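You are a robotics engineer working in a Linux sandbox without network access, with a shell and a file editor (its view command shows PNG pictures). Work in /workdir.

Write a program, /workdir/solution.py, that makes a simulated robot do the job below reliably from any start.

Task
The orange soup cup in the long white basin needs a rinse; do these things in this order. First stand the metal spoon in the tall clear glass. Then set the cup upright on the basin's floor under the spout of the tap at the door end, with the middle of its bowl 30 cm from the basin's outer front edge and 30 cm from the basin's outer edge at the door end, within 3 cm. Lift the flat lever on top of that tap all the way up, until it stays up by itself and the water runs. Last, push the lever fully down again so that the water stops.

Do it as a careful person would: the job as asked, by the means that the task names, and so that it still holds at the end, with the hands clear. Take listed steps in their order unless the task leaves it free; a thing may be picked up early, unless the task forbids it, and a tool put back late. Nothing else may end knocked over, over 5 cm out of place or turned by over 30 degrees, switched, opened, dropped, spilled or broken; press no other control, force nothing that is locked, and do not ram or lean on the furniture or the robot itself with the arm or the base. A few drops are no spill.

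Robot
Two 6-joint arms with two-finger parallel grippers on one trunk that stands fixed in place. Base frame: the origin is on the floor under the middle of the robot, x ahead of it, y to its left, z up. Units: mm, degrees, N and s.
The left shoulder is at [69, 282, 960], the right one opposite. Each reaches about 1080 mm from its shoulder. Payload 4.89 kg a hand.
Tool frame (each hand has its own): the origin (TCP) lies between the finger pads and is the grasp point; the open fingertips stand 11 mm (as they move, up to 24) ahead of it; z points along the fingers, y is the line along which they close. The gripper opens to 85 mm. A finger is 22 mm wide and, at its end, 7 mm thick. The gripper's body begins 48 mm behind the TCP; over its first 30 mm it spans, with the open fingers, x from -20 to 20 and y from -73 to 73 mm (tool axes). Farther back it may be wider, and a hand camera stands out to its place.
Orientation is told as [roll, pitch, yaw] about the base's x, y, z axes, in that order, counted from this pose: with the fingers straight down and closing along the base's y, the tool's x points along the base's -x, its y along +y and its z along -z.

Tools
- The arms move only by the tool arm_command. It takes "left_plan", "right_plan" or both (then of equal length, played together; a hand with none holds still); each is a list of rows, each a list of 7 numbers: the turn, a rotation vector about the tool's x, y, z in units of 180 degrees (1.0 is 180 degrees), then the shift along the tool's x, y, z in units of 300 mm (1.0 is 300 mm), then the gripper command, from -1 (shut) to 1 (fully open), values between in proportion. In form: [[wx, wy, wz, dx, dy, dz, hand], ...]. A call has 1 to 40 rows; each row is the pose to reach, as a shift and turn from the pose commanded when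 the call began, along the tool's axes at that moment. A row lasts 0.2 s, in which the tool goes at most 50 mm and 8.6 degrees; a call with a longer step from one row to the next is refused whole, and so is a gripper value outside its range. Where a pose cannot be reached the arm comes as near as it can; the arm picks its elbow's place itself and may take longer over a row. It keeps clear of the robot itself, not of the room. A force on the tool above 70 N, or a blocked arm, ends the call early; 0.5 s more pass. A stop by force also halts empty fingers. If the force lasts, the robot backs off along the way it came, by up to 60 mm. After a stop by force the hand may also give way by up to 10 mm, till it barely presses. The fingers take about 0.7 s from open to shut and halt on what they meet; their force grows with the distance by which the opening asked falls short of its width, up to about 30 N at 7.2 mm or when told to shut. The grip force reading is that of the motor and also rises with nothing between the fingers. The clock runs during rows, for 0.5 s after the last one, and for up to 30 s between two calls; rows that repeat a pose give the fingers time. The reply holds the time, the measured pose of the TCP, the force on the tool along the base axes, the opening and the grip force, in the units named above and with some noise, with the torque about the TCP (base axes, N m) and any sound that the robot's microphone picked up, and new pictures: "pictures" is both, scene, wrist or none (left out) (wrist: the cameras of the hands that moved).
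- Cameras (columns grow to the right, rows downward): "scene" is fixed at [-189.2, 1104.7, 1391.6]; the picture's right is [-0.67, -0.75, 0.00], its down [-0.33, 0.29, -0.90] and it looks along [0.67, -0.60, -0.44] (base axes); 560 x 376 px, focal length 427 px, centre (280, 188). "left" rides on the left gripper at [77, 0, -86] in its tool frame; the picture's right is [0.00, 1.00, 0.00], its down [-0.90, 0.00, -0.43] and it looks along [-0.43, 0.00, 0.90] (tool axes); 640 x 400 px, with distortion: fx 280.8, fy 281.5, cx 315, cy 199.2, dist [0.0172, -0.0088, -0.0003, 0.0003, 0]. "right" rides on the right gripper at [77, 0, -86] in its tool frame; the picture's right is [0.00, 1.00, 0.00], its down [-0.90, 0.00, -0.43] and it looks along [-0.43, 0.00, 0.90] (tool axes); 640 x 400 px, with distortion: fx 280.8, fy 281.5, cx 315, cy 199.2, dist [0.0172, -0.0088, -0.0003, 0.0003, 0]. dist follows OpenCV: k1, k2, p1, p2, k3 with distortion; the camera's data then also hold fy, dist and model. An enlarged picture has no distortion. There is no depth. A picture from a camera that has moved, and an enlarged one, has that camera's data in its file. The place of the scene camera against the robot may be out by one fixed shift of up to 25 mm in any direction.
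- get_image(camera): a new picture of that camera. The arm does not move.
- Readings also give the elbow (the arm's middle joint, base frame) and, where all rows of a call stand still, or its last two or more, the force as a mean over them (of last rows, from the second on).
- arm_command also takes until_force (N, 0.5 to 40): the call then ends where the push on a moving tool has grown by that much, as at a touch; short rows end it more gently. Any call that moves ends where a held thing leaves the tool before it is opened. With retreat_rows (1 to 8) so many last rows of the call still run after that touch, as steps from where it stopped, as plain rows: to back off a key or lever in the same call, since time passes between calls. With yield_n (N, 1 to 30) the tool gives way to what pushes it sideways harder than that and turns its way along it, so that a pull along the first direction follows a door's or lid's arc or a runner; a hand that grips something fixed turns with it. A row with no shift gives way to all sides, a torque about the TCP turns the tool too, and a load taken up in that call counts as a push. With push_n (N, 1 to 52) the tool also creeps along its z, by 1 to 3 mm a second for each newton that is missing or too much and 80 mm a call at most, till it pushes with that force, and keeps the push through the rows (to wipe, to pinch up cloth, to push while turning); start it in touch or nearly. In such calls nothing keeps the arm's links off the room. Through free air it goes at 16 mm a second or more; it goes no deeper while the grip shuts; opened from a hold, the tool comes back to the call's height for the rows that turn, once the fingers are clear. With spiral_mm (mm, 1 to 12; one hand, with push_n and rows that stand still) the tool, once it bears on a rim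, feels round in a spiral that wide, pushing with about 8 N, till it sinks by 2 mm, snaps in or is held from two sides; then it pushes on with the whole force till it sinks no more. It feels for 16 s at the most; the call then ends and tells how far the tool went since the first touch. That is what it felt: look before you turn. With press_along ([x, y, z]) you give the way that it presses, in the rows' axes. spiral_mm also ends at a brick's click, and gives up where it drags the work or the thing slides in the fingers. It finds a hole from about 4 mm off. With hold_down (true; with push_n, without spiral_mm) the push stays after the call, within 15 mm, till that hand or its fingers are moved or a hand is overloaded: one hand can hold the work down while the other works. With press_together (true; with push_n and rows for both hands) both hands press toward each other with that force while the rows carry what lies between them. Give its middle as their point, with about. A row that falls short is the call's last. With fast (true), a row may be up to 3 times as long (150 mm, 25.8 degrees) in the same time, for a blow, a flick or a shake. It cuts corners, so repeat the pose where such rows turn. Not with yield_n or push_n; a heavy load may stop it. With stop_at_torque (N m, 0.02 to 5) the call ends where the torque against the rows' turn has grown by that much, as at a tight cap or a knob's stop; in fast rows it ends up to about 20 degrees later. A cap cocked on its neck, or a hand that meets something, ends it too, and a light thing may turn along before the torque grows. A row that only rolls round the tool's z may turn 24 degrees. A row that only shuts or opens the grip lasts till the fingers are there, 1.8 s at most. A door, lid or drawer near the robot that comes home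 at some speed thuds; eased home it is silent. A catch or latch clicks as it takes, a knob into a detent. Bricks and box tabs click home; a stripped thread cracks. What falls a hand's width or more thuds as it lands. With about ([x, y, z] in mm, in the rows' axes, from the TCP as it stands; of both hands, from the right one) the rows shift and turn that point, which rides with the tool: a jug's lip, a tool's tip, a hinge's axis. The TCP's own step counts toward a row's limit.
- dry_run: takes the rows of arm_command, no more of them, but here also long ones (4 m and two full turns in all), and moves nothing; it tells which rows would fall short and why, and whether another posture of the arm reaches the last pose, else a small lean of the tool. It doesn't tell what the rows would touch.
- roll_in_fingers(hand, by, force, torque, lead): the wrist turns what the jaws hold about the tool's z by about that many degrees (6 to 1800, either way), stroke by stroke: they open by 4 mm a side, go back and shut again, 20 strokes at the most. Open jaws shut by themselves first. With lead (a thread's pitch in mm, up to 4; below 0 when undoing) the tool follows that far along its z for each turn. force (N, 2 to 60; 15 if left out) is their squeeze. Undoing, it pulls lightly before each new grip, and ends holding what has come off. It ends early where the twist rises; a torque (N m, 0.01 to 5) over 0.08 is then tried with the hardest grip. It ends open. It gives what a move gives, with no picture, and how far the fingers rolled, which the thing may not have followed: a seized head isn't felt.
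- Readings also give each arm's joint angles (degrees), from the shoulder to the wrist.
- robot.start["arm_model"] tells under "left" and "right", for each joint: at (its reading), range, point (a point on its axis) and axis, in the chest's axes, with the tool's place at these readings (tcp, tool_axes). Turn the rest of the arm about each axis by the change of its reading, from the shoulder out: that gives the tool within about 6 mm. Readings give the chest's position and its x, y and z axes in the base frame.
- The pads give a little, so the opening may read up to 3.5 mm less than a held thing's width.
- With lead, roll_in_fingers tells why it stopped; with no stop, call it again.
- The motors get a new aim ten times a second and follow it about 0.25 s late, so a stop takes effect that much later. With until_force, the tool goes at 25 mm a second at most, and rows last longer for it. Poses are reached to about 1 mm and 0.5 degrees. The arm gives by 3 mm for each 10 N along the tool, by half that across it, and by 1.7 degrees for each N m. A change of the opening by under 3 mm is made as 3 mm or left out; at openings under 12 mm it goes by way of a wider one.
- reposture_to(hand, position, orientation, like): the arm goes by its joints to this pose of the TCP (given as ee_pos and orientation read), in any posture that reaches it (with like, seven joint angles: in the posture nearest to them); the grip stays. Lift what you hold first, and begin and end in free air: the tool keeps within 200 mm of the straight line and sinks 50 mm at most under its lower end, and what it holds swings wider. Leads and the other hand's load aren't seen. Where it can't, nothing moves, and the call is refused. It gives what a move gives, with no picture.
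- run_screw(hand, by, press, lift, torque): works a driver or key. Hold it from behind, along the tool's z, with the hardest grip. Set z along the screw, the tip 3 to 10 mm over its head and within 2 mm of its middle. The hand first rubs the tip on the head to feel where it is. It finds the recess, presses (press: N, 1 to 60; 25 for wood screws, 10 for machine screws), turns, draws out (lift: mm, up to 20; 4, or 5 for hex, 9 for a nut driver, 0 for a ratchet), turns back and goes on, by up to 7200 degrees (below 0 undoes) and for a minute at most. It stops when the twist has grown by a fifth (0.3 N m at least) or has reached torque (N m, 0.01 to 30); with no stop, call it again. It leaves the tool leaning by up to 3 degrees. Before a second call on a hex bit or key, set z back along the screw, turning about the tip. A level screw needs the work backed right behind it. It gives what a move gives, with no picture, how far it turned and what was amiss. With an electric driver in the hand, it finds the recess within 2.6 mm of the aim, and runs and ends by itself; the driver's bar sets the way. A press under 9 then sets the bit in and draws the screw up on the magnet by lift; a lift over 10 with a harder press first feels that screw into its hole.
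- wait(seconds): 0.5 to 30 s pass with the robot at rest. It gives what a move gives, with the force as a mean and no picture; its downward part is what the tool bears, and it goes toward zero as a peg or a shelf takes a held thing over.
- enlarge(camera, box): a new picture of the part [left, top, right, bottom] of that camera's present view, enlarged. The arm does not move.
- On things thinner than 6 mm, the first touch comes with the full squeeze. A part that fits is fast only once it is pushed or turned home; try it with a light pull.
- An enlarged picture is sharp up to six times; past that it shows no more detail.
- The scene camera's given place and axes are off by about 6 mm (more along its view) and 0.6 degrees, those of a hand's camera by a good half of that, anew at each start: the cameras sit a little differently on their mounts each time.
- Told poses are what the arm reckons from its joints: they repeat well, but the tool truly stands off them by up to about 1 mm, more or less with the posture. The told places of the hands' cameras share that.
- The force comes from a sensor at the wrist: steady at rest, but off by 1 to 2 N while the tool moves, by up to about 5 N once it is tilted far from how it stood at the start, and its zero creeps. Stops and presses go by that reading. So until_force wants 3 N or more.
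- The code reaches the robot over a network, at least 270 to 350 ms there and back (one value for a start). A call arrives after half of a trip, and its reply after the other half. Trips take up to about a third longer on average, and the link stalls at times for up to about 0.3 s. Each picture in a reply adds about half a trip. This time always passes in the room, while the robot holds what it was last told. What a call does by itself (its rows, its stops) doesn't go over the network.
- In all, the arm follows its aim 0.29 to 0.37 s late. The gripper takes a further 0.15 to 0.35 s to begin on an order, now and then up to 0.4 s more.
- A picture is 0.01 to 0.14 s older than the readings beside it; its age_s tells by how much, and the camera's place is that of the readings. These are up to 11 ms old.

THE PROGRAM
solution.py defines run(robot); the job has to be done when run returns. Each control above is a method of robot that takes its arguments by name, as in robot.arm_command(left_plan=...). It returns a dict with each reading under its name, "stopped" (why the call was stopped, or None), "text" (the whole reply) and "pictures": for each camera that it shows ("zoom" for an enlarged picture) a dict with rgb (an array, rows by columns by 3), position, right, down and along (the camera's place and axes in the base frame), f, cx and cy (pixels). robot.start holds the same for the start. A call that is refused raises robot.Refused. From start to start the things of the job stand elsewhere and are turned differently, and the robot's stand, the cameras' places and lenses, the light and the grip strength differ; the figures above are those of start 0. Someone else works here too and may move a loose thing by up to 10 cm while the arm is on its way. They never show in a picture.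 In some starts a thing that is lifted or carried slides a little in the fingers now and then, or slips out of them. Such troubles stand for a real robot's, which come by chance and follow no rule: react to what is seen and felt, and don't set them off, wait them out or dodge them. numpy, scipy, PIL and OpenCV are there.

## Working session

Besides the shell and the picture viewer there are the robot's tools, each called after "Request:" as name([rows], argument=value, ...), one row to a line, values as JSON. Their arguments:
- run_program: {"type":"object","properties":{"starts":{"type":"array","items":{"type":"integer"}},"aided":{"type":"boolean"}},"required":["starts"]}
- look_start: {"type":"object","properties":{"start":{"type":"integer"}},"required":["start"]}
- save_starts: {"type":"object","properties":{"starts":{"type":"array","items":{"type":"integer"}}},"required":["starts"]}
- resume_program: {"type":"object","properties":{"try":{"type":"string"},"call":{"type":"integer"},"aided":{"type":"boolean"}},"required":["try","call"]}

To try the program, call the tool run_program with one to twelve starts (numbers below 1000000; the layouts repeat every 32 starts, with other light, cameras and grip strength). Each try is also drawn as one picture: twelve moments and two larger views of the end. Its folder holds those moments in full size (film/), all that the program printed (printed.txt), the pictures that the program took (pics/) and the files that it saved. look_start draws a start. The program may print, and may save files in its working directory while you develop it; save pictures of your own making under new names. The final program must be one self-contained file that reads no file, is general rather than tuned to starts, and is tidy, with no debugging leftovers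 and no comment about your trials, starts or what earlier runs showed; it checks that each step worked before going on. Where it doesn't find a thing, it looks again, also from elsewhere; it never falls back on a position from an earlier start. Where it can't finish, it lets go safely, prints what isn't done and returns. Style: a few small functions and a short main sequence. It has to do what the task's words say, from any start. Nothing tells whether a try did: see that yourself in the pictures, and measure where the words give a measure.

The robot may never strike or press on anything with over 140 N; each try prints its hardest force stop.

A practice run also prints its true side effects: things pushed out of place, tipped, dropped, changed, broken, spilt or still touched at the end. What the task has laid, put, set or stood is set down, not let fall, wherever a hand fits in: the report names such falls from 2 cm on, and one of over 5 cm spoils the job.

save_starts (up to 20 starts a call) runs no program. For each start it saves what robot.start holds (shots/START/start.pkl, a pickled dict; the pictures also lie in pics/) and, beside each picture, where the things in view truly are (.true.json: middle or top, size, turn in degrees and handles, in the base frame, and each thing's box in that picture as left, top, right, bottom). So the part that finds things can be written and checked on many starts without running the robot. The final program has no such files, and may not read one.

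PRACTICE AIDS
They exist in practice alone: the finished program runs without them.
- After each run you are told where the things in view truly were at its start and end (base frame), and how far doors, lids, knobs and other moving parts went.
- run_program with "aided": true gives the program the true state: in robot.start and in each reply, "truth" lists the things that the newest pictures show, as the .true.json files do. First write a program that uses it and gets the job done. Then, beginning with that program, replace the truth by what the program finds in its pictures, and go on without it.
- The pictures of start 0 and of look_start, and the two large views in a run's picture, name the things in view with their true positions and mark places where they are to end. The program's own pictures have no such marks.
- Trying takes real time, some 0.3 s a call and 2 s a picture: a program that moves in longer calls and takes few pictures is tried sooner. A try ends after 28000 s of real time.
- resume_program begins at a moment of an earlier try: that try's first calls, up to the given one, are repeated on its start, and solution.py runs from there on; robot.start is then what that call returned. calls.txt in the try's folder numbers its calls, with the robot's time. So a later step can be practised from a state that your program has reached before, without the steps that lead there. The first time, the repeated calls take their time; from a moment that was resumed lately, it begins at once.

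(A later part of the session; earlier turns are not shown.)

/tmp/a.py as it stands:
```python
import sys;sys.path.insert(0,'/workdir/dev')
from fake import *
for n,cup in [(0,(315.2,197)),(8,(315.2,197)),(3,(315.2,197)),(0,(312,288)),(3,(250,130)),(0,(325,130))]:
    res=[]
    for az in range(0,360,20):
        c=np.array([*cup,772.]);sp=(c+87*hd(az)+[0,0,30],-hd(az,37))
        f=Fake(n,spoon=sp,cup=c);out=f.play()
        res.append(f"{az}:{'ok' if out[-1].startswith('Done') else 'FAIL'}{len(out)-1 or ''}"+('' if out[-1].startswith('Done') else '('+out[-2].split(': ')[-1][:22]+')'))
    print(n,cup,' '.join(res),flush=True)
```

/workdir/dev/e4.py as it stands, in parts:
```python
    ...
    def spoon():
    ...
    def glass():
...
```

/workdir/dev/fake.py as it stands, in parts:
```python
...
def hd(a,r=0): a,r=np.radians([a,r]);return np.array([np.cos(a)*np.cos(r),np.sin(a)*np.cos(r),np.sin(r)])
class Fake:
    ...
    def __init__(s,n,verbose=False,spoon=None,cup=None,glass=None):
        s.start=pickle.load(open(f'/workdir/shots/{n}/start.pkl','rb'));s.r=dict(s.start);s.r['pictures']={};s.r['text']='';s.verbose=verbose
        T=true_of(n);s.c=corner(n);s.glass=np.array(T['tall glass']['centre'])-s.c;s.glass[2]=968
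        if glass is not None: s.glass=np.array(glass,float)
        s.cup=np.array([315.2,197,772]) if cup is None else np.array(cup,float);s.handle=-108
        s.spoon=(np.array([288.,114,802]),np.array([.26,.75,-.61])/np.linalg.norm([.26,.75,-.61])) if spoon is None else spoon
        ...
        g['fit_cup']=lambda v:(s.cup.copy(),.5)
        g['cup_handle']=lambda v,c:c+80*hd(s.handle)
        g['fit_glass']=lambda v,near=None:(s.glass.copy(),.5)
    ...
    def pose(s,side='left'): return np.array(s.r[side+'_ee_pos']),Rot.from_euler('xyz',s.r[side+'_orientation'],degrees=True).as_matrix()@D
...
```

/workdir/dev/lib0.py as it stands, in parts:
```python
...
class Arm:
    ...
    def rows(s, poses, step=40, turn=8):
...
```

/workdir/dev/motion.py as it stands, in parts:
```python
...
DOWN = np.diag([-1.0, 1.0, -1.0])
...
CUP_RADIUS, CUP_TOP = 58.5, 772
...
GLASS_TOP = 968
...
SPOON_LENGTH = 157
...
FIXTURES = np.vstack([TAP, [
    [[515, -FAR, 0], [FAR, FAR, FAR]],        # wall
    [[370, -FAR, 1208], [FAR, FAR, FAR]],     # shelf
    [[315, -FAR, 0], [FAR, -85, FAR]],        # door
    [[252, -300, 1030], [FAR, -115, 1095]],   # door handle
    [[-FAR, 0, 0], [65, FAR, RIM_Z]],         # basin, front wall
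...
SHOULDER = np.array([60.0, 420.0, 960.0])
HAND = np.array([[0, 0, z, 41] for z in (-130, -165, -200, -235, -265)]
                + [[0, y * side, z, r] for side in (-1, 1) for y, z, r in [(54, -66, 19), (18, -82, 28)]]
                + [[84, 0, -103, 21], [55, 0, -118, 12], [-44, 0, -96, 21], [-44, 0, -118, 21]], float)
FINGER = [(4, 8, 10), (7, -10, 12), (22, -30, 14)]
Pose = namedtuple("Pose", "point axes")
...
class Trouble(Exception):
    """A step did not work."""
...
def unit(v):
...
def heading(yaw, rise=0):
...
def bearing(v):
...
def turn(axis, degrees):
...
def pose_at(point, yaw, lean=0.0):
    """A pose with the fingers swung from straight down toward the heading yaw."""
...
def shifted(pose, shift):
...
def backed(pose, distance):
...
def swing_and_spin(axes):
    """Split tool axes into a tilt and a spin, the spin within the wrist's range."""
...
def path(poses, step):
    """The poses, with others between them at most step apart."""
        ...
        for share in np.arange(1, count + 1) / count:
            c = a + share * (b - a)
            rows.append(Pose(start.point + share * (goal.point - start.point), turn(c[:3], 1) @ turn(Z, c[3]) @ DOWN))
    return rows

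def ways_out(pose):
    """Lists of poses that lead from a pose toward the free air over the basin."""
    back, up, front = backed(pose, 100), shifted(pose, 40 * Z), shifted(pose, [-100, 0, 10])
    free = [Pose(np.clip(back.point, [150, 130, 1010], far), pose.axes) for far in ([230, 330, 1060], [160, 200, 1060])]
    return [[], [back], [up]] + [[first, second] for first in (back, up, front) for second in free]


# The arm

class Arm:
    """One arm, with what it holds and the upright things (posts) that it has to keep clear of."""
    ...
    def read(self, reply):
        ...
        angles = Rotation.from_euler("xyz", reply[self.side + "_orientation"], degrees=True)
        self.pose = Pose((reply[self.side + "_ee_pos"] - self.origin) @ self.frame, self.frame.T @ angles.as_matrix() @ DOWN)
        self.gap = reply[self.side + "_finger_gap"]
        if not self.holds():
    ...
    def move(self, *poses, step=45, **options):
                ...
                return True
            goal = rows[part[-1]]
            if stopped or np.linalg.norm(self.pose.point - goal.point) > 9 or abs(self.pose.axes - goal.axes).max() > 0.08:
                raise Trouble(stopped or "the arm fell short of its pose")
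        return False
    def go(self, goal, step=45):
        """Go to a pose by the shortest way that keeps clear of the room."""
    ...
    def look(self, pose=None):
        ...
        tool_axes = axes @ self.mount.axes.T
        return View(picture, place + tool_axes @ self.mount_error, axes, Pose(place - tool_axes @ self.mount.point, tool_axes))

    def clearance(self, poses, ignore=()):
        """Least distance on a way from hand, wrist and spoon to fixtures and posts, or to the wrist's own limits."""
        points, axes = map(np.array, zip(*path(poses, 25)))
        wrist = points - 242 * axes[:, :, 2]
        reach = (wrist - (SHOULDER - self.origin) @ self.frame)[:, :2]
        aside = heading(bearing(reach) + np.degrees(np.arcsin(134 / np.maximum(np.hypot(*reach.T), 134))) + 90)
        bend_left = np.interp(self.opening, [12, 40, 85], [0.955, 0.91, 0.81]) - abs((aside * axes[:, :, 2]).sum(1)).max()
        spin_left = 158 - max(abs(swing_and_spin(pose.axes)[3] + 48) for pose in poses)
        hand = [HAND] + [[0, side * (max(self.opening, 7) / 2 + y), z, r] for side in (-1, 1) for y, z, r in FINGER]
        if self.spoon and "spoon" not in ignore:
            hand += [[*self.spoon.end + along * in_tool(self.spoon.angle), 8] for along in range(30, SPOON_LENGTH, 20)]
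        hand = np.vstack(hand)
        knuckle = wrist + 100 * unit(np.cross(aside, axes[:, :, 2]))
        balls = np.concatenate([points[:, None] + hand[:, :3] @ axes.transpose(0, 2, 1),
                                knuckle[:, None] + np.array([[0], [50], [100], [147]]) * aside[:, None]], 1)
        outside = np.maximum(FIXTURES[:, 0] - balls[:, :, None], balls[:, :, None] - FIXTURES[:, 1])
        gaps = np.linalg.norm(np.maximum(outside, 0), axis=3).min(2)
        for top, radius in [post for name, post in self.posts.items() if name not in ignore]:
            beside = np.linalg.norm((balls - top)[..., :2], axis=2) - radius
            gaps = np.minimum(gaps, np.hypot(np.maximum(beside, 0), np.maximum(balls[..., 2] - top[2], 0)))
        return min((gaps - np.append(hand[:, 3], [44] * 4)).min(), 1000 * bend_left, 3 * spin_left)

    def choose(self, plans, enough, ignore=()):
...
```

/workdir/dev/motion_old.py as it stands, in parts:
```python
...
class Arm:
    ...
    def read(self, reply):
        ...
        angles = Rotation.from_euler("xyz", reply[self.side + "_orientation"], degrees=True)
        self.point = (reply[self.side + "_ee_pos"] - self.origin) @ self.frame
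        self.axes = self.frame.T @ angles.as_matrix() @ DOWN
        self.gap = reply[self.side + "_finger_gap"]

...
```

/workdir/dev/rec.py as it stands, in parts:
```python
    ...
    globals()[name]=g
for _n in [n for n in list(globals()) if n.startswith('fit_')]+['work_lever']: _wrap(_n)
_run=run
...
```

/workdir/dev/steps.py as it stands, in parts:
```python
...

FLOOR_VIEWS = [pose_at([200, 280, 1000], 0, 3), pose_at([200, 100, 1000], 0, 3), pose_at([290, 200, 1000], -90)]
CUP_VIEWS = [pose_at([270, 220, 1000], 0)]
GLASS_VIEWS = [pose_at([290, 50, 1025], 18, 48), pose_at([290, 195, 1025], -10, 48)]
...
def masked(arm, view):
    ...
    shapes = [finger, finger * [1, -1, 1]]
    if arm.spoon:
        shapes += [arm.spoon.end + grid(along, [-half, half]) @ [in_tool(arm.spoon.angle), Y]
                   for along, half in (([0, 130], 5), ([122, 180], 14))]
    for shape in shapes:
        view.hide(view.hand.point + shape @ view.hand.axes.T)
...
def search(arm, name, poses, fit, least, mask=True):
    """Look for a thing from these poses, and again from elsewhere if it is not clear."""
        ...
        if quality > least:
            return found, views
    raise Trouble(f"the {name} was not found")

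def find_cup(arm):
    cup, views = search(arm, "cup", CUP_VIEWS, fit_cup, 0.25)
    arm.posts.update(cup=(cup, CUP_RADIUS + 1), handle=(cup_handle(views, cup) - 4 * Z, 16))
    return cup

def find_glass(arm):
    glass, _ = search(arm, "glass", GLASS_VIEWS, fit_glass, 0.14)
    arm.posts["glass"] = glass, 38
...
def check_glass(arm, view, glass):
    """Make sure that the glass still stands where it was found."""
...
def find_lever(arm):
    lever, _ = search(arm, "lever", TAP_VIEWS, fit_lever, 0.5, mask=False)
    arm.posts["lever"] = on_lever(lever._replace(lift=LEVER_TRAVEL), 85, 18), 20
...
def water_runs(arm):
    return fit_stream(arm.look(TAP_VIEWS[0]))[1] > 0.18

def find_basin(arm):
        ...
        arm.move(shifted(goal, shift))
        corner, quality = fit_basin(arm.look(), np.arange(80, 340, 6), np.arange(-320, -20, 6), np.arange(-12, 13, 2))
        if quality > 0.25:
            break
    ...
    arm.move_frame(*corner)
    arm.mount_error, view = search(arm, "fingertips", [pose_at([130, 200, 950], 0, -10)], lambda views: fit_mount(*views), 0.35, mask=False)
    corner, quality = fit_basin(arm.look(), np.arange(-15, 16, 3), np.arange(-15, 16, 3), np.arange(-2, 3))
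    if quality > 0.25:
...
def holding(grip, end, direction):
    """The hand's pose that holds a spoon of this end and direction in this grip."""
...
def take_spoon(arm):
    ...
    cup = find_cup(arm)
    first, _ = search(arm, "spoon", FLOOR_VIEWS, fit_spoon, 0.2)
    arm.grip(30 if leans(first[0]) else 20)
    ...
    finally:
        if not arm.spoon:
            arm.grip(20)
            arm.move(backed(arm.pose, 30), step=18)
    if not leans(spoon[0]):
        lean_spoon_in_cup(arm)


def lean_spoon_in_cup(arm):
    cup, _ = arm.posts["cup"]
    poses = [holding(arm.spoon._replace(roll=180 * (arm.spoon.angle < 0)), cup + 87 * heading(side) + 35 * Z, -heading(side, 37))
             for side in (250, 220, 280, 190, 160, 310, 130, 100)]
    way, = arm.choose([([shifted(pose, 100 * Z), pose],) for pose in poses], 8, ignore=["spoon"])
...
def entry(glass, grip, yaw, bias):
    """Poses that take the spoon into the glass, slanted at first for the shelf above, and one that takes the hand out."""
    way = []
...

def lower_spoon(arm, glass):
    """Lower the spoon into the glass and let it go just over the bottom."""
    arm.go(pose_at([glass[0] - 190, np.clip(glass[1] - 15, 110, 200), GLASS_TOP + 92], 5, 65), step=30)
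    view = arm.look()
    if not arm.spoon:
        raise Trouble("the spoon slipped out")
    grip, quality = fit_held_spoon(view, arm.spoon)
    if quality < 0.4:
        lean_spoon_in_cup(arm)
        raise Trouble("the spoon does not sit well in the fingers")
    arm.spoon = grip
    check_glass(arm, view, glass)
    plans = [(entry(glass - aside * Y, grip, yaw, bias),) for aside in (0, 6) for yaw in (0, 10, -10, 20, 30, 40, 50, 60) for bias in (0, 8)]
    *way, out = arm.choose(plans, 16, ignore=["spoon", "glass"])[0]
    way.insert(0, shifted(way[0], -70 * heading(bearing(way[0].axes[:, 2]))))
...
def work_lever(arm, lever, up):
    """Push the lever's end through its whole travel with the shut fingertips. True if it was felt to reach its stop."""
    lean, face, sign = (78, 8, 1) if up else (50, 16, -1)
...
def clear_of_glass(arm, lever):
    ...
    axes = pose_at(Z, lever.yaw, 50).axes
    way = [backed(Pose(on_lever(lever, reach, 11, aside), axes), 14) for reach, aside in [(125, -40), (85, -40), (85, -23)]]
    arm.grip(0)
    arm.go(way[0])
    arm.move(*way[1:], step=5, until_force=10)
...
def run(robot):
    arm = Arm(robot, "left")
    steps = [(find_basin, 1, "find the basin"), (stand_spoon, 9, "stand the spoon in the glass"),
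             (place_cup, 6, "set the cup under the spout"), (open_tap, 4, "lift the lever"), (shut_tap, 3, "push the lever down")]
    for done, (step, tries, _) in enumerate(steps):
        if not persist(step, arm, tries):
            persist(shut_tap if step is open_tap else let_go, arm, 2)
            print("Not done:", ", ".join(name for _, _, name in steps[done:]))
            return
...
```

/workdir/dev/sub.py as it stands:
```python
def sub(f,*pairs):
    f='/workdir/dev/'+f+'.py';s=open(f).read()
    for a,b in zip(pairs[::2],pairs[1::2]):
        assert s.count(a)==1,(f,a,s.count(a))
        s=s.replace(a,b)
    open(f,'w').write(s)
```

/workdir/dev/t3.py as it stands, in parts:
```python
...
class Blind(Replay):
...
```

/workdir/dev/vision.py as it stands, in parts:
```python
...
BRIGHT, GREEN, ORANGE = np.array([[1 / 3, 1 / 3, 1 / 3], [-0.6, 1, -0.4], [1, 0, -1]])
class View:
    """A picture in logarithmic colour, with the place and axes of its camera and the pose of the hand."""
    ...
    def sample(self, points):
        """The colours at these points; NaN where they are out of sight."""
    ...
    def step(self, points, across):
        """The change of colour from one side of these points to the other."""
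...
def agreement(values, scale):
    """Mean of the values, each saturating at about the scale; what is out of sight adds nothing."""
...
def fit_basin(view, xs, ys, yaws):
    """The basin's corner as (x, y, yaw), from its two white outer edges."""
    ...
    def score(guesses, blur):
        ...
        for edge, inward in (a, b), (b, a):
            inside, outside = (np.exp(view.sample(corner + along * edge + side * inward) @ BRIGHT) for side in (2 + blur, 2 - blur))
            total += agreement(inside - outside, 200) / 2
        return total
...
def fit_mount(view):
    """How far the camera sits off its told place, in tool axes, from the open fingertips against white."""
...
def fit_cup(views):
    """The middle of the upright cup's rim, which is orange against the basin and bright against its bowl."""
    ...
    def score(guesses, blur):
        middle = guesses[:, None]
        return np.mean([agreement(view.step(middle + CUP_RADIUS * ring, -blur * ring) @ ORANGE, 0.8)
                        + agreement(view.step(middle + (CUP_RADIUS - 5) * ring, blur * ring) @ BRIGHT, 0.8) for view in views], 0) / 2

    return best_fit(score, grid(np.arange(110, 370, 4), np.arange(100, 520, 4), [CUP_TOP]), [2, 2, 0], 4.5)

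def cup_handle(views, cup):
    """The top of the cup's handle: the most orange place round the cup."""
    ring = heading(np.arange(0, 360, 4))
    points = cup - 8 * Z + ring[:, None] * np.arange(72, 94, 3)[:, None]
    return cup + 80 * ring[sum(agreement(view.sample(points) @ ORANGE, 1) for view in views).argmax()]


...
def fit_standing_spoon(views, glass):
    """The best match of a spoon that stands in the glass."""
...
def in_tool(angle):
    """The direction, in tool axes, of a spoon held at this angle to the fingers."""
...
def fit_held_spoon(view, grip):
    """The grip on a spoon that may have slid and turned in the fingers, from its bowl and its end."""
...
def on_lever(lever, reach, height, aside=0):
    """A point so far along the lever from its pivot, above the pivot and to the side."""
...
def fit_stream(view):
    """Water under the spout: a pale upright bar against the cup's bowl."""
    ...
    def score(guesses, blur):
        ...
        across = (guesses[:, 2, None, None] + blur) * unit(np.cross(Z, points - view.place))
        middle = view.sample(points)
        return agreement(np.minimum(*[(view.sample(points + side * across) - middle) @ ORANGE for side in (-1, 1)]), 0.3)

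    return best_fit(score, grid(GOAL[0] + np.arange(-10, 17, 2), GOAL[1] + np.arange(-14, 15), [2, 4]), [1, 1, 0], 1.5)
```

View /tmp/g.png

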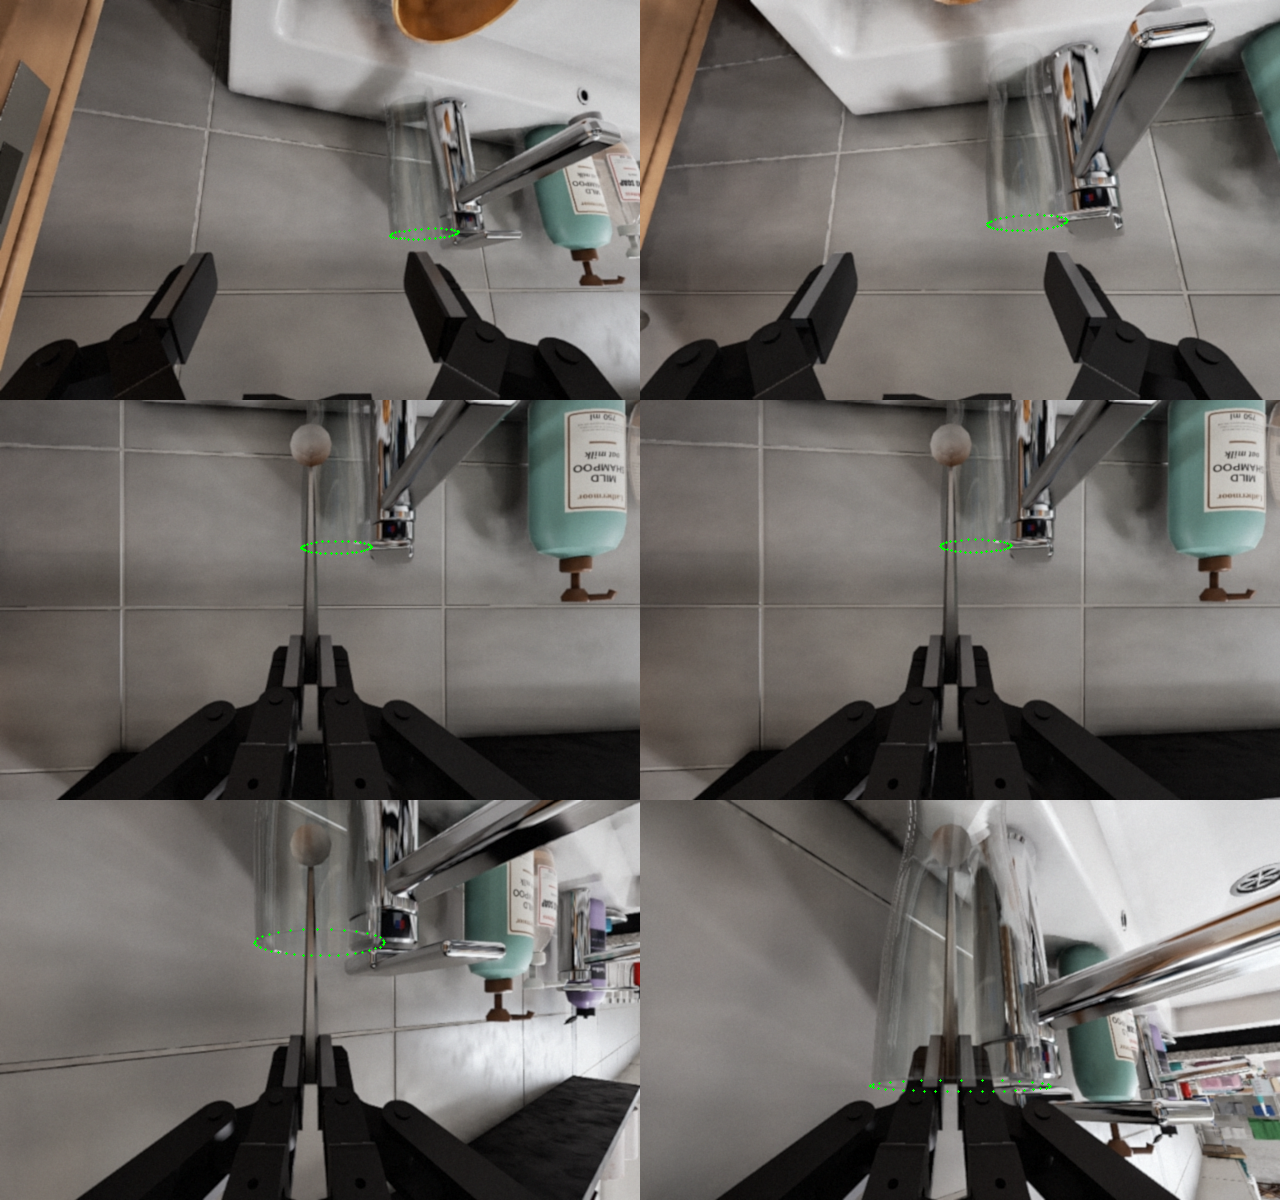

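```bash
cd /workdir; cp dev/motion.py /tmp/motion_020.py; cp dev/vision.py /tmp/vision_020.py; cp dev/steps.py /tmp/steps_020.py
python - <<'E'
exec(open('dev/sub.py').read())
sub('steps',
'''    arm.go(pose_at([glass[0] - 190, np.clip(glass[1] - 15, 110, 200), GLASS_TOP + 92], 5, 65), step=30)
    view = arm.look()
    if not arm.spoon:
        raise Trouble("the spoon slipped out")
    grip, quality = fit_held_spoon(view, arm.spoon)
    if quality < 0.4:
        lean_spoon_in_cup(arm)
        raise Trouble("the spoon does not sit well in the fingers")
    arm.spoon = grip
    check_glass(arm, view, glass)
    plans = [(entry(glass - aside * Y, grip, yaw, bias),) for aside in (0, 6) for yaw in (0, 10, -10, 20, 30, 40, 50, 60) for bias in (0, 8)]
''','''    plans = [(entry(glass - aside * Y, arm.spoon, yaw, bias),)
             for aside in (0, 6) for yaw in (0, 10, -10, 20, 30, 40, 50, 60) for bias in (0, 8)]
''',
'''def lower_spoon(arm, glass):
''','''def bring_spoon(arm, glass):
    """Carry the spoon to the front of the glass, and see how it sits in the fingers."""
    place = np.array([glass[0] - 190, np.clip(glass[1] - 15, 110, 200), GLASS_TOP + 92])
    arm.go(pose_at(place, bearing(glass - place), 65), step=30)
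    view = arm.look()
    if not arm.spoon:
        raise Trouble("the spoon slipped out")
    grip, quality = fit_held_spoon(view, arm.spoon)
    if quality < 0.4:
        lean_spoon_in_cup(arm)
        raise Trouble("the spoon does not sit well in the fingers")
    arm.spoon = grip
    check_glass(arm, view, glass)


def lower_spoon(arm, glass):
''',
'''    if arm.spoon:
        lower_spoon(arm, glass)
        return search(arm, "spoon in the glass", GLASS_VIEWS, lambda views: fit_standing_spoon(views, glass), 0.23)
''','''    if not arm.spoon:
        return False
    bring_spoon(arm, glass)
    lower_spoon(arm, glass)
    search(arm, "spoon in the glass", GLASS_VIEWS, lambda views: fit_standing_spoon(views, glass), 0.23)
    return True
''',
'''            return found, views
''','''            return found
''',
'''    cup, views = search(arm, "cup", CUP_VIEWS, fit_cup, 0.25)
    arm.posts.update(cup=(cup, CUP_RADIUS + 1), handle=(cup_handle(views, cup) - 4 * Z, 16))
''','''    cup, handle = search(arm, "cup", CUP_VIEWS, fit_cup_and_handle, 0.25)
    arm.posts.update(cup=(cup, CUP_RADIUS + 1), handle=(handle, 16))
''',
'glass, _ = search(','glass = search(',
'lever, _ = search(','lever = search(',
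'first, _ = search(','first = search(',
'''    arm.mount_error, view = search(arm, "fingertips", [pose_at([130, 200, 950], 0, -10)], lambda views: fit_mount(*views), 0.35, mask=False)
''','''    arm.mount_error = search(arm, "fingertips", FINGER_VIEWS, lambda views: fit_mount(*views), 0.35, mask=False)
''',
'''FLOOR_VIEWS = [''','''FINGER_VIEWS = [pose_at([130, 200, 950], 0, -10)]
FLOOR_VIEWS = [''',
'''        corner, quality = fit_basin(arm.look(), np.arange(80, 340, 6), np.arange(-320, -20, 6), np.arange(-12, 13, 2))
''','''        corner, quality = fit_basin(arm.look(), np.r_[80:340:6], np.r_[-320:-20:6], np.r_[-12:13:2])
''',
'np.arange(-15, 16, 3), np.arange(-15, 16, 3), np.arange(-2, 3))','np.r_[-15:16:3], np.r_[-15:16:3], np.r_[-2:3])',
'''    poses = [holding(arm.spoon._replace(roll=180 * (arm.spoon.angle < 0)), cup + 87 * heading(side) + 35 * Z, -heading(side, 37))
''','''    grip = arm.spoon._replace(roll=180 * (arm.spoon.angle < 0))
    poses = [holding(grip, cup + 87 * heading(side) + 35 * Z, -heading(side, 37))
''',
'"""Poses that take the spoon into the glass, slanted at first for the shelf above, and one that takes the hand out."""',
'"""Poses that take the spoon into the glass, slanted at first for the shelf above, then the hand out."""',
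'"""Push the lever\'s end through its whole travel with the shut fingertips. True if it was felt to reach its stop."""',
'"""Push the lever\'s end through its whole travel with the shut fingertips. True if it reached its stop."""',
'''    way = [backed(Pose(on_lever(lever, reach, 11, aside), axes), 14) for reach, aside in [(125, -40), (85, -40), (85, -23)]]
''','''    way = [backed(Pose(on_lever(lever, reach, 11, aside), axes), 14)
           for reach, aside in [(125, -40), (85, -40), (85, -23)]]
''',
'''    steps = [(find_basin, 1, "find the basin"), (stand_spoon, 9, "stand the spoon in the glass"),
             (place_cup, 6, "set the cup under the spout"), (open_tap, 4, "lift the lever"), (shut_tap, 3, "push the lever down")]
''','''    steps = [(find_basin, 1, "find the basin"),
             (stand_spoon, 9, "stand the spoon in the glass"),
             (place_cup, 6, "set the cup under the spout"),
             (open_tap, 4, "lift the lever"),
             (shut_tap, 3, "push the lever down")]
''')
sub('vision',
'''def cup_handle(views, cup):
    """The top of the cup's handle: the most orange place round the cup."""
    ring = heading(np.arange(0, 360, 4))
    points = cup - 8 * Z + ring[:, None] * np.arange(72, 94, 3)[:, None]
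    return cup + 80 * ring[sum(agreement(view.sample(points) @ ORANGE, 1) for view in views).argmax()]
''','''def fit_cup_and_handle(views):
    """The cup and the top of its handle, which is the most orange place round it."""
    cup, quality = fit_cup(views)
    ring = heading(np.arange(0, 360, 4))
    points = cup - 8 * Z + ring[:, None] * np.arange(72, 94, 3)[:, None]
    side = ring[sum(agreement(view.sample(points) @ ORANGE, 1) for view in views).argmax()]
    return (cup, cup + 80 * side - 4 * Z), quality
''',
'''            inside, outside = (np.exp(view.sample(corner + along * edge + side * inward) @ BRIGHT) for side in (2 + blur, 2 - blur))
''','''            line = corner + along * edge + 2 * inward
            inside, outside = (np.exp(view.sample(line + side * inward) @ BRIGHT) for side in (blur, -blur))
''',
'''        middle = guesses[:, None]
        return np.mean([agreement(view.step(middle + CUP_RADIUS * ring, -blur * ring) @ ORANGE, 0.8)
                        + agreement(view.step(middle + (CUP_RADIUS - 5) * ring, blur * ring) @ BRIGHT, 0.8) for view in views], 0) / 2
''','''        rim, total = guesses[:, None] + CUP_RADIUS * ring, 0
        for view in views:
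            total += agreement(view.step(rim, -blur * ring) @ ORANGE, 0.8)
            total += agreement(view.step(rim - 5 * ring, blur * ring) @ BRIGHT, 0.8)
        return total / len(views) / 2
''')
sub('motion',
'''        self.pose = Pose((reply[self.side + "_ee_pos"] - self.origin) @ self.frame, self.frame.T @ angles.as_matrix() @ DOWN)
''','''        point = (reply[self.side + "_ee_pos"] - self.origin) @ self.frame
        self.pose = Pose(point, self.frame.T @ angles.as_matrix() @ DOWN)
''',
'''            goal = rows[part[-1]]
            if stopped or np.linalg.norm(self.pose.point - goal.point) > 9 or abs(self.pose.axes - goal.axes).max() > 0.08:
''','''            point, axes = rows[part[-1]]
            if stopped or np.linalg.norm(self.pose.point - point) > 9 or abs(self.pose.axes - axes).max() > 0.08:
''',
'''        return View(picture, place + tool_axes @ self.mount_error, axes, Pose(place - tool_axes @ self.mount.point, tool_axes))
''','''        hand = Pose(place - tool_axes @ self.mount.point, tool_axes)
        return View(picture, place + tool_axes @ self.mount_error, axes, hand)
''',
'''    def clearance(self, poses, ignore=()):
        """Least distance on a way from hand, wrist and spoon to fixtures and posts, or to the wrist's own limits."""
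        points, axes = map(np.array, zip(*path(poses, 25)))
        wrist = points - 242 * axes[:, :, 2]
        reach = (wrist - (SHOULDER - self.origin) @ self.frame)[:, :2]
        aside = heading(bearing(reach) + np.degrees(np.arcsin(134 / np.maximum(np.hypot(*reach.T), 134))) + 90)
        bend_left = np.interp(self.opening, [12, 40, 85], [0.955, 0.91, 0.81]) - abs((aside * axes[:, :, 2]).sum(1)).max()
        spin_left = 158 - max(abs(swing_and_spin(pose.axes)[3] + 48) for pose in poses)
        hand = [HAND] + [[0, side * (max(self.opening, 7) / 2 + y), z, r] for side in (-1, 1) for y, z, r in FINGER]
        if self.spoon and "spoon" not in ignore:
            hand += [[*self.spoon.end + along * in_tool(self.spoon.angle), 8] for along in range(30, SPOON_LENGTH, 20)]
        hand = np.vstack(hand)
        knuckle = wrist + 100 * unit(np.cross(aside, axes[:, :, 2]))
        balls = np.concatenate([points[:, None] + hand[:, :3] @ axes.transpose(0, 2, 1),
                                knuckle[:, None] + np.array([[0], [50], [100], [147]]) * aside[:, None]], 1)
        outside = np.maximum(FIXTURES[:, 0] - balls[:, :, None], balls[:, :, None] - FIXTURES[:, 1])
        gaps = np.linalg.norm(np.maximum(outside, 0), axis=3).min(2)
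        for top, radius in [post for name, post in self.posts.items() if name not in ignore]:
            beside = np.linalg.norm((balls - top)[..., :2], axis=2) - radius
            gaps = np.minimum(gaps, np.hypot(np.maximum(beside, 0), np.maximum(balls[..., 2] - top[2], 0)))
        return min((gaps - np.append(hand[:, 3], [44] * 4)).min(), 1000 * bend_left, 3 * spin_left)
''','''    def hand_balls(self, with_spoon):
        """Balls (x, y, z, radius) in tool axes round the hand as it is now."""
        balls = [HAND] + [[0, side * (max(self.opening, 7) / 2 + y), z, r] for side in (-1, 1) for y, z, r in FINGER]
        if self.spoon and with_spoon:
            balls += [[*self.spoon.end + along * in_tool(self.spoon.angle), 8] for along in range(30, SPOON_LENGTH, 20)]
        return np.vstack(balls)

    def clearance(self, poses, ignore=()):
        """Least distance on a way from hand, wrist and spoon to fixtures and posts, or to the wrist's own limits."""
        points, axes = map(np.array, zip(*path(poses, 25)))
        wrist = points - 242 * axes[:, :, 2]
        reach = (wrist - (SHOULDER - self.origin) @ self.frame)[:, :2]
        aside = heading(bearing(reach) + np.degrees(np.arcsin(134 / np.maximum(np.hypot(*reach.T), 134))) + 90)
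        knuckle = wrist + 100 * unit(np.cross(aside, axes[:, :, 2]))
        hand = self.hand_balls("spoon" not in ignore)
        balls = np.concatenate([points[:, None] + hand[:, :3] @ axes.transpose(0, 2, 1),
                                knuckle[:, None] + np.array([[0], [50], [100], [147]]) * aside[:, None]], 1)
        gaps = distance_to_room(balls, [post for name, post in self.posts.items() if name not in ignore])
        bend = abs((aside * axes[:, :, 2]).sum(1)).max()
        bend_left = np.interp(self.opening, [12, 40, 85], [0.955, 0.91, 0.81]) - bend
        spin_left = 158 - max(abs(swing_and_spin(pose.axes)[3] + 48) for pose in poses)
        return min((gaps - np.append(hand[:, 3], [44] * 4)).min(), 1000 * bend_left, 3 * spin_left)
''',
'''# The arm

class''','''def distance_to_room(points, posts):
    """How far each point is from the fixtures and from posts, each given as (top, radius)."""
    outside = np.maximum(FIXTURES[:, 0] - points[..., None, :], points[..., None, :] - FIXTURES[:, 1])
    gaps = np.linalg.norm(np.maximum(outside, 0), axis=-1).min(-1)
    for top, radius in posts:
        beside = np.linalg.norm((points - top)[..., :2], axis=-1) - radius
        gaps = np.minimum(gaps, np.hypot(np.maximum(beside, 0), np.maximum(points[..., 2] - top[2], 0)))
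    return gaps


# The arm

class''',
'''    free = [Pose(np.clip(back.point, [150, 130, 1010], far), pose.axes) for far in ([230, 330, 1060], [160, 200, 1060])]
''','''    free = [Pose(np.clip(back.point, [150, 130, 1010], [*far, 1060]), pose.axes) for far in ([230, 330], [160, 200])]
''',
'''            c = a + share * (b - a)
            rows.append(Pose(start.point + share * (goal.point - start.point), turn(c[:3], 1) @ turn(Z, c[3]) @ DOWN))
''','''            *swing, spin = a + share * (b - a)
            axes = turn(np.array(swing), 1) @ turn(Z, spin) @ DOWN
            rows.append(Pose(start.point + share * (goal.point - start.point), axes))
''')
s=open('dev/fake.py').read()
s=s.replace("g['cup_handle']=lambda v,c:c+80*hd(s.handle)","g['fit_cup_and_handle']=lambda v:((s.cup.copy(),s.cup+80*hd(s.handle)-[0,0,4]),.5)")
open('dev/fake.py','w').write(s)
s=open('dev/rec.py').read()
s=s.replace("if n.startswith('fit_')]","if n.startswith('fit_') and n!='fit_cup_and_handle']")
open('dev/rec.py','w').write(s)
E
cat dev/motion.py dev/vision.py dev/steps.py > /tmp/sol.py; awk 'length>120{print NR": "length": "$0}' /tmp/sol.py; python -m pyflakes /tmp/sol.py 2>&1 | head; nproc
seq 0 31 | xargs -P 4 -n 4 python dev/fake.py | sort -n | cut -c1-230
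```

```text
515: 121:         return agreement(np.minimum(*[(view.sample(points + side * across) - middle) @ ORANGE for side in (-1, 1)]), 0.3)
python3.13: No module named pyflakes
2
0 [ 230. -170.] [482.  94.] 140.7 56 24 2.6 ['Done: the spoon stands in the glass, the cup is ri'] ['spoon let go end [487.  94. 968.] tip [487.  94. 811.] rel glass [   5.    0. -157.] ori [  0. -45.   0.]'] [300. 300. 772.]
1 [ 180. -170.] [471. 165.] 141.8 57 24 2.6 ['Done: the spoon stands in the glass, the cup is ri'] ['spoon let go end [476. 165. 968.] tip [476. 165. 811.] rel glass [   5.    0. -157.] ori [  0. -45.   0.]'] [300. 300. 772.]
2 [ 180. -170.] [458. 143.] 141.8 57 24 2.9 ['Done: the spoon stands in the glass, the cup is ri'] ['spoon let go end [463. 143. 968.] tip [463. 143. 811.] rel glass [   5.    0. -157.] ori [  0. -45.   0.]'] [300. 300. 772.]
3 [ 230. -220.] [482.  39.] 141.3 56 24 2.8 ['Done: the spoon stands in the glass, the cup is ri'] ['spoon let go end [487.  39. 968.] tip [487.  39. 811.] rel glass [   5.    0. -157.] ori [  0. -45.   0.]'] [300. 300. 772.]
4 [ 230. -120.] [460. 140.] 142.3 57 24 2.4 ['Done: the spoon stands in the glass, the cup is ri'] ['spoon let go end [465. 140. 968.] tip [465. 140. 811.] rel glass [   5.    0. -157.] ori [  0. -45.   0.]'] [300. 300. 772.]
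5 [ 180. -170.] [459. 120.] 142.0 57 24 2.6 ['Done: the spoon stands in the glass, the cup is ri'] ['spoon let go end [464. 120. 968.] tip [464. 120. 811.] rel glass [   5.    0. -157.] ori [  0. -45.   0.]'] [300. 300. 772.]
6 [ 230. -120.] [452.  69.] 140.7 56 24 2.9 ['Done: the spoon stands in the glass, the cup is ri'] ['spoon let go end [457.  69. 968.] tip [457.  69. 811.] rel glass [   5.    0. -157.] ori [  0. -45.   0.]'] [300. 300. 772.]
7 [ 230. -120.] [467. 115.] 141.8 57 24 2.6 ['Done: the spoon stands in the glass, the cup is ri'] ['spoon let go end [472. 115. 968.] tip [472. 115. 811.] rel glass [   5.    0. -157.] ori [  0. -45.   0.]'] [300. 300. 772.]
8 [ 180. -170.] [455. 239.] 169.7 67 26 3.2 ['Done: the spoon stands in the glass, the cup is ri'] ['spoon let go end [458. 237. 968.] tip [458. 237. 811.] rel glass [   3.   -2. -157.] ori [  0. -45.  50.]'] [300. 300. 772.]
9 [ 230. -170.] [478. 201.] 141.8 57 24 2.8 ['Done: the spoon stands in the glass, the cup is ri'] ['spoon let go end [483. 202. 968.] tip [483. 202. 811.] rel glass [   5.    1. -157.] ori [  0. -45.  10.]'] [300. 300. 772.]
10 [ 230. -170.] [466. 197.] 141.8 57 24 2.8 ['Done: the spoon stands in the glass, the cup is ri'] ['spoon let go end [471. 198. 968.] tip [471. 198. 811.] rel glass [   5.    1. -157.] ori [  0. -45.  10.]'] [300. 300. 772.]
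11 [ 180. -170.] [456. 220.] 142.0 57 24 3.1 ['Done: the spoon stands in the glass, the cup is ri'] ['spoon let go end [460. 222. 968.] tip [460. 222. 811.] rel glass [   4.    2. -157.] ori [  0. -45.  30.]'] [300. 300. 772.]
12 [ 230. -170.] [444. 155.] 141.8 57 24 2.6 ['Done: the spoon stands in the glass, the cup is ri'] ['spoon let go end [449. 155. 968.] tip [449. 155. 811.] rel glass [   5.    0. -157.] ori [  0. -45.   0.]'] [300. 300. 772.]
13 [ 180. -170.] [475. 140.] 141.8 57 24 2.7 ['Done: the spoon stands in the glass, the cup is ri'] ['spoon let go end [480. 140. 968.] tip [480. 140. 811.] rel glass [   5.    0. -157.] ori [  0. -45.   0.]'] [300. 300. 772.]
14 [ 230. -170.] [455.  88.] 140.7 56 24 2.9 ['Done: the spoon stands in the glass, the cup is ri'] ['spoon let go end [460.  88. 968.] tip [460.  88. 811.] rel glass [   5.    0. -157.] ori [  0. -45.   0.]'] [300. 300. 772.]
15 [ 180. -220.] [470.  97.] 141.8 57 24 2.7 ['Done: the spoon stands in the glass, the cup is ri'] ['spoon let go end [475.  97. 968.] tip [475.  97. 811.] rel glass [   5.    0. -157.] ori [  0. -45.   0.]'] [300. 300. 772.]
16 [ 180. -170.] [471. 104.] 142.0 57 24 3.0 ['Done: the spoon stands in the glass, the cup is ri'] ['spoon let go end [476. 104. 968.] tip [476. 104. 811.] rel glass [   5.    0. -157.] ori [  0. -45.   0.]'] [300. 300. 772.]
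17 [ 230. -220.] [448.  35.] 140.7 56 24 3.0 ['Done: the spoon stands in the glass, the cup is ri'] ['spoon let go end [453.  35. 968.] tip [453.  35. 811.] rel glass [   5.    0. -157.] ori [  0. -45.   0.]'] [300. 300. 772.]
18 [ 230. -120.] [467.  89.] 140.7 56 24 2.9 ['Done: the spoon stands in the glass, the cup is ri'] ['spoon let go end [472.  89. 968.] tip [472.  89. 811.] rel glass [   5.    0. -157.] ori [  0. -45.   0.]'] [300. 300. 772.]
19 [ 230. -170.] [458.  73.] 140.7 56 24 2.9 ['Done: the spoon stands in the glass, the cup is ri'] ['spoon let go end [463.  73. 968.] tip [463.  73. 811.] rel glass [   5.    0. -157.] ori [  0. -45.   0.]'] [300. 300. 772.]
20 [ 230. -120.] [456.  83.] 140.7 56 24 2.9 ['Done: the spoon stands in the glass, the cup is ri'] ['spoon let go end [461.  83. 968.] tip [461.  83. 811.] rel glass [   5.    0. -157.] ori [  0. -45.   0.]'] [300. 300. 772.]
21 [ 230. -170.] [470. 222.] 143.0 57 24 3.0 ['Done: the spoon stands in the glass, the cup is ri'] ['spoon let go end [474. 225. 968.] tip [474. 225. 811.] rel glass [   4.    3. -157.] ori [  0. -45.  40.]'] [300. 300. 772.]
22 [ 180. -170.] [477. 118.] 141.8 57 24 2.9 ['Done: the spoon stands in the glass, the cup is ri'] ['spoon let go end [482. 118. 968.] tip [482. 118. 811.] rel glass [   5.    0. -157.] ori [  0. -45.   0.]'] [300. 300. 772.]
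23 [ 180. -170.] [460.  92.] 140.3 56 24 2.8 ['Done: the spoon stands in the glass, the cup is ri'] ['spoon let go end [465.  92. 968.] tip [465.  92. 811.] rel glass [   5.    0. -157.] ori [  0. -45.   0.]'] [300. 300. 772.]
24 [ 230. -120.] [474. 169.] 141.8 57 24 2.9 ['Done: the spoon stands in the glass, the cup is ri'] ['spoon let go end [479. 169. 968.] tip [479. 169. 811.] rel glass [   5.    0. -157.] ori [  0. -45.   0.]'] [300. 300. 772.]
25 [ 230. -170.] [478. 149.] 141.8 57 24 2.9 ['Done: the spoon stands in the glass, the cup is ri'] ['spoon let go end [483. 149. 968.] tip [483. 149. 811.] rel glass [   5.    0. -157.] ori [  0. -45.   0.]'] [300. 300. 772.]
26 [ 180. -170.] [446. 120.] 141.3 57 24 2.9 ['Done: the spoon stands in the glass, the cup is ri'] ['spoon let go end [451. 120. 968.] tip [451. 120. 811.] rel glass [   5.    0. -157.] ori [  0. -45.   0.]'] [300. 300. 772.]
27 [ 230. -220.] [479.  45.] 141.3 56 24 2.9 ['Done: the spoon stands in the glass, the cup is ri'] ['spoon let go end [484.  45. 968.] tip [484.  45. 811.] rel glass [   5.    0. -157.] ori [  0. -45.   0.]'] [300. 300. 772.]
28 [ 230. -170.] [480. 101.] 141.8 57 24 2.9 ['Done: the spoon stands in the glass, the cup is ri'] ['spoon let go end [485. 101. 968.] tip [485. 101. 811.] rel glass [   5.    0. -157.] ori [  0. -45.   0.]'] [300. 300. 772.]
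29 [ 230. -170.] [462. 189.] 142.0 57 24 2.8 ['Done: the spoon stands in the glass, the cup is ri'] ['spoon let go end [467. 190. 968.] tip [467. 190. 811.] rel glass [   5.    1. -157.] ori [  0. -45.  10.]'] [300. 300. 772.]
30 [ 230. -220.] [451. 100.] 141.8 57 24 2.9 ['Done: the spoon stands in the glass, the cup is ri'] ['spoon let go end [456. 100. 968.] tip [456. 100. 811.] rel glass [   5.    0. -157.] ori [  0. -45.   0.]'] [300. 300. 772.]
31 [ 180. -170.] [482.  93.] 140.7 56 24 2.6 ['Done: the spoon stands in the glass, the cup is ri'] ['spoon let go end [487.  93. 968.] tip [487.  93. 811.] rel glass [   5.    0. -157.] ori [  0. -45.   0.]'] [300. 300. 772.]
```

```bash
cd /workdir; python - <<'E'
exec(open('dev/sub.py').read())
sub('vision',
'''        middle = view.sample(points)
        return agreement(np.minimum(*[(view.sample(points + side * across) - middle) @ ORANGE for side in (-1, 1)]), 0.3)
''','''        left, middle, right = (view.sample(points + side * across) @ ORANGE for side in (-1, 0, 1))
        return agreement(np.minimum(left, right) - middle, 0.3)
''')
E
cat dev/motion.py dev/vision.py dev/steps.py > solution.py
python - <<'E'
import ast,re,collections
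src=open('/workdir/solution.py').read();t=ast.parse(src)
names=collections.Counter(re.findall(r'\w+',src))
top=[n.name for n in ast.walk(t) if isinstance(n,(ast.FunctionDef,ast.ClassDef))]+[x.id for n in t.body if isinstance(n,ast.Assign) for x in ast.walk(n) if isinstance(x,ast.Name) and isinstance(x.ctx,ast.Store)]
print('used once:',[n for n in top if names[n]<2])
for f in ast.walk(t):
    if isinstance(f,ast.FunctionDef):
        st={x.id for x in ast.walk(f) if isinstance(x,ast.Name) and isinstance(x.ctx,ast.Store)}|{a.arg for a in f.args.args}
        ld={x.id for x in ast.walk(f) if isinstance(x,ast.Name) and isinstance(x.ctx,ast.Load)}
        if st-ld-{'_','self'}: print(f.name,st-ld)
print(len(src.split('\n')),max(map(len,src.split('\n'))),sorted(((f.end_lineno-f.lineno+1,f.name) for f in ast.walk(t) if isinstance(f,ast.FunctionDef)))[-6:])
# regression of the refactored fits against the earlier code, on recorded pictures
exec(open('/workdir/dev/t3.py').read())
old={};exec(open('/tmp/motion_020.py').read()+open('/tmp/vision_020.py').read(),old)
for run in('020_start1000','020_start1005'):
    r=Blind(run);g=[np.arange(-15,16,3)]*2+[np.arange(-2,3)]
    print(fit_basin(r.view(2),*g),old['fit_basin'](r.view(2),*g))
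    v=[r.view(5,True)];c,q=old['fit_cup'](v);print(fit_cup_and_handle(v),c,old['cup_handle'](v,c)-4*Z,q)
    for i in range(len(r.R)-4,len(r.R)): print(round(fit_stream(r.view(i))[1],3),round(old['fit_stream'](r.view(i))[1],3),end=' | ')
    print()
E
python dev/fake.py 0 8 | cut -c1-120; python /tmp/a.py 2>&1 | tail -12 | cut -c1-200; grep -n "open(\|pickle\|truth\|print" solution.py
```

```text
used once: ['run', 'X']
891 120 [(19, 'fit_lever'), (19, 'fit_spoon'), (19, 'lower_spoon'), (22, 'carry_cup'), (28, 'work_lever'), (30, 'take_spoon')]
(array([-0.15,  0.06, -0.03]), np.float64(0.40883807690018015)) (array([-0.15,  0.06, -0.03]), np.float64(0.40883807690018015))
((array([312.81, 197.94, 772.  ]), array([288.09, 121.85, 768.  ])), np.float64(0.4201411038949523)) [312.81 197.94 772.  ] [288.09 121.85 768.  ] 0.4201411038949523
0.515 0.515 | 0.544 0.544 | 0.063 0.063 | -0.024 -0.024 | 
(array([ 0.05, -0.32,  0.04]), np.float64(0.46157338823240235)) (array([ 0.05, -0.32,  0.04]), np.float64(0.46157338823240235))
((array([310.95, 198.63, 772.  ]), array([286.22, 122.54, 768.  ])), np.float64(0.42165511442969167)) [310.95 198.63 772.  ] [286.22 122.54 768.  ] 0.42165511442969167
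0.009 0.009 | 0.047 0.047 | 0.492 0.492 | 0.086 0.086 | 
0 [ 230. -170.] [482.  94.] 140.7 56 24 1.4 ['Done: the spoon stands in the glass, the cup is ri'] ['spoon let go end [4
8 [ 180. -170.] [455. 239.] 169.7 67 26 1.8 ['Done: the spoon stands in the glass, the cup is ri'] ['spoon let go end [4
0 (315.2, 197) 0:ok1 20:ok1 40:ok1 60:ok1 80:ok1 100:ok1 120:ok1 140:ok1 160:ok 180:ok 200:ok 220:ok 240:ok 260:ok 280:ok 300:ok1 320:ok 340:ok1
8 (315.2, 197) 0:ok1 20:ok1 40:ok1 60:ok1 80:ok1 100:ok1 120:ok1 140:ok1 160:ok 180:ok 200:ok 220:ok 240:ok 260:ok 280:ok 300:ok1 320:ok 340:FAIL11(there is no free way f)
3 (315.2, 197) 0:ok1 20:ok1 40:ok1 60:ok1 80:ok1 100:ok1 120:ok1 140:ok1 160:ok 180:ok 200:ok 220:ok 240:ok 260:ok 280:ok 300:ok1 320:ok1 340:ok1
0 (312, 288) 0:ok1 20:ok1 40:ok1 60:FAIL11(there is no room for t) 80:ok 100:ok 120:ok 140:ok 160:ok 180:ok 200:ok 220:ok 240:ok 260:ok 280:ok 300:ok 320:ok1 340:ok1
3 (250, 130) 0:ok 20:ok 40:ok 60:ok 80:ok 100:ok 120:ok 140:ok 160:ok 180:ok 200:ok 220:ok 240:ok 260:ok 280:ok 300:ok 320:ok 340:ok
0 (325, 130) 0:ok1 20:ok1 40:ok1 60:ok1 80:ok1 100:ok 120:ok 140:ok1 160:ok 180:ok 200:ok 220:ok 240:ok 260:ok 280:ok 300:ok 320:FAIL11(there is no free way f) 340:ok1
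868:            print(f"{step.__name__}: {trouble}")
888:            print("Not done:", ", ".join(name for _, _, name in steps[done:]))
890:    print("Done: the spoon stands in the glass, the cup is rinsed and the tap is shut.")
```

```bash
cd /workdir; grep -h "= fit_stream" runs/01[3-9]*/log.txt runs/020*/log.txt | sed 's/\].*//; s/.*, //' | sort -n | tr '\n' ' '; echo; grep -h "= fit_standing_spoon" runs/01[7-9]*/log.txt runs/020*/log.txt | sed 's/\].*//; s/.*, //' | sort -n | tr '\n' ' '
```

```text
-0.03 -0.03 -0.02 -0.02 -0.02 -0.01 -0.0 -0.0 0.0 0.01 0.01 0.01 0.03 0.04 0.04 0.04 0.05 0.05 0.09 0.33 0.41 0.42 0.47 0.48 0.49 0.51 0.51 0.51 0.54 0.54 0.55 0.56 0.56 0.58 0.6 0.61 0.62 0.64 
0.09 0.11 0.13 0.17 0.29 0.32 0.32 0.36 0.39 0.39 0.39 0.4 0.4 0.44 0.46 0.46 0.46 0.49 0.5 0.51 0.51 0.51 0.52 0.54 0.55 0.55 0.64 0.68 0.69 
```

```bash
cd /workdir; python - <<'E'
exec(open('dev/sub.py').read())
sub('motion','shifted(pose, [-100, 0, 10])','shifted(pose, 10 * Z - 100 * X)')
sub('steps','[1] > 0.18','[1] > 0.2')
E
cat dev/motion.py dev/vision.py dev/steps.py > solution.py; python dev/fake.py 0 8 | cut -c1-120; grep -c "development recorder" solution.py; md5sum solution.py
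```

```text
0 [ 230. -170.] [482.  94.] 140.7 56 24 1.7 ['Done: the spoon stands in the glass, the cup is ri'] ['spoon let go end [4
8 [ 180. -170.] [455. 239.] 169.7 67 26 2.0 ['Done: the spoon stands in the glass, the cup is ri'] ['spoon let go end [4
0
6c2a20cce3092d9c9842f628a0d86ff6  solution.py
```

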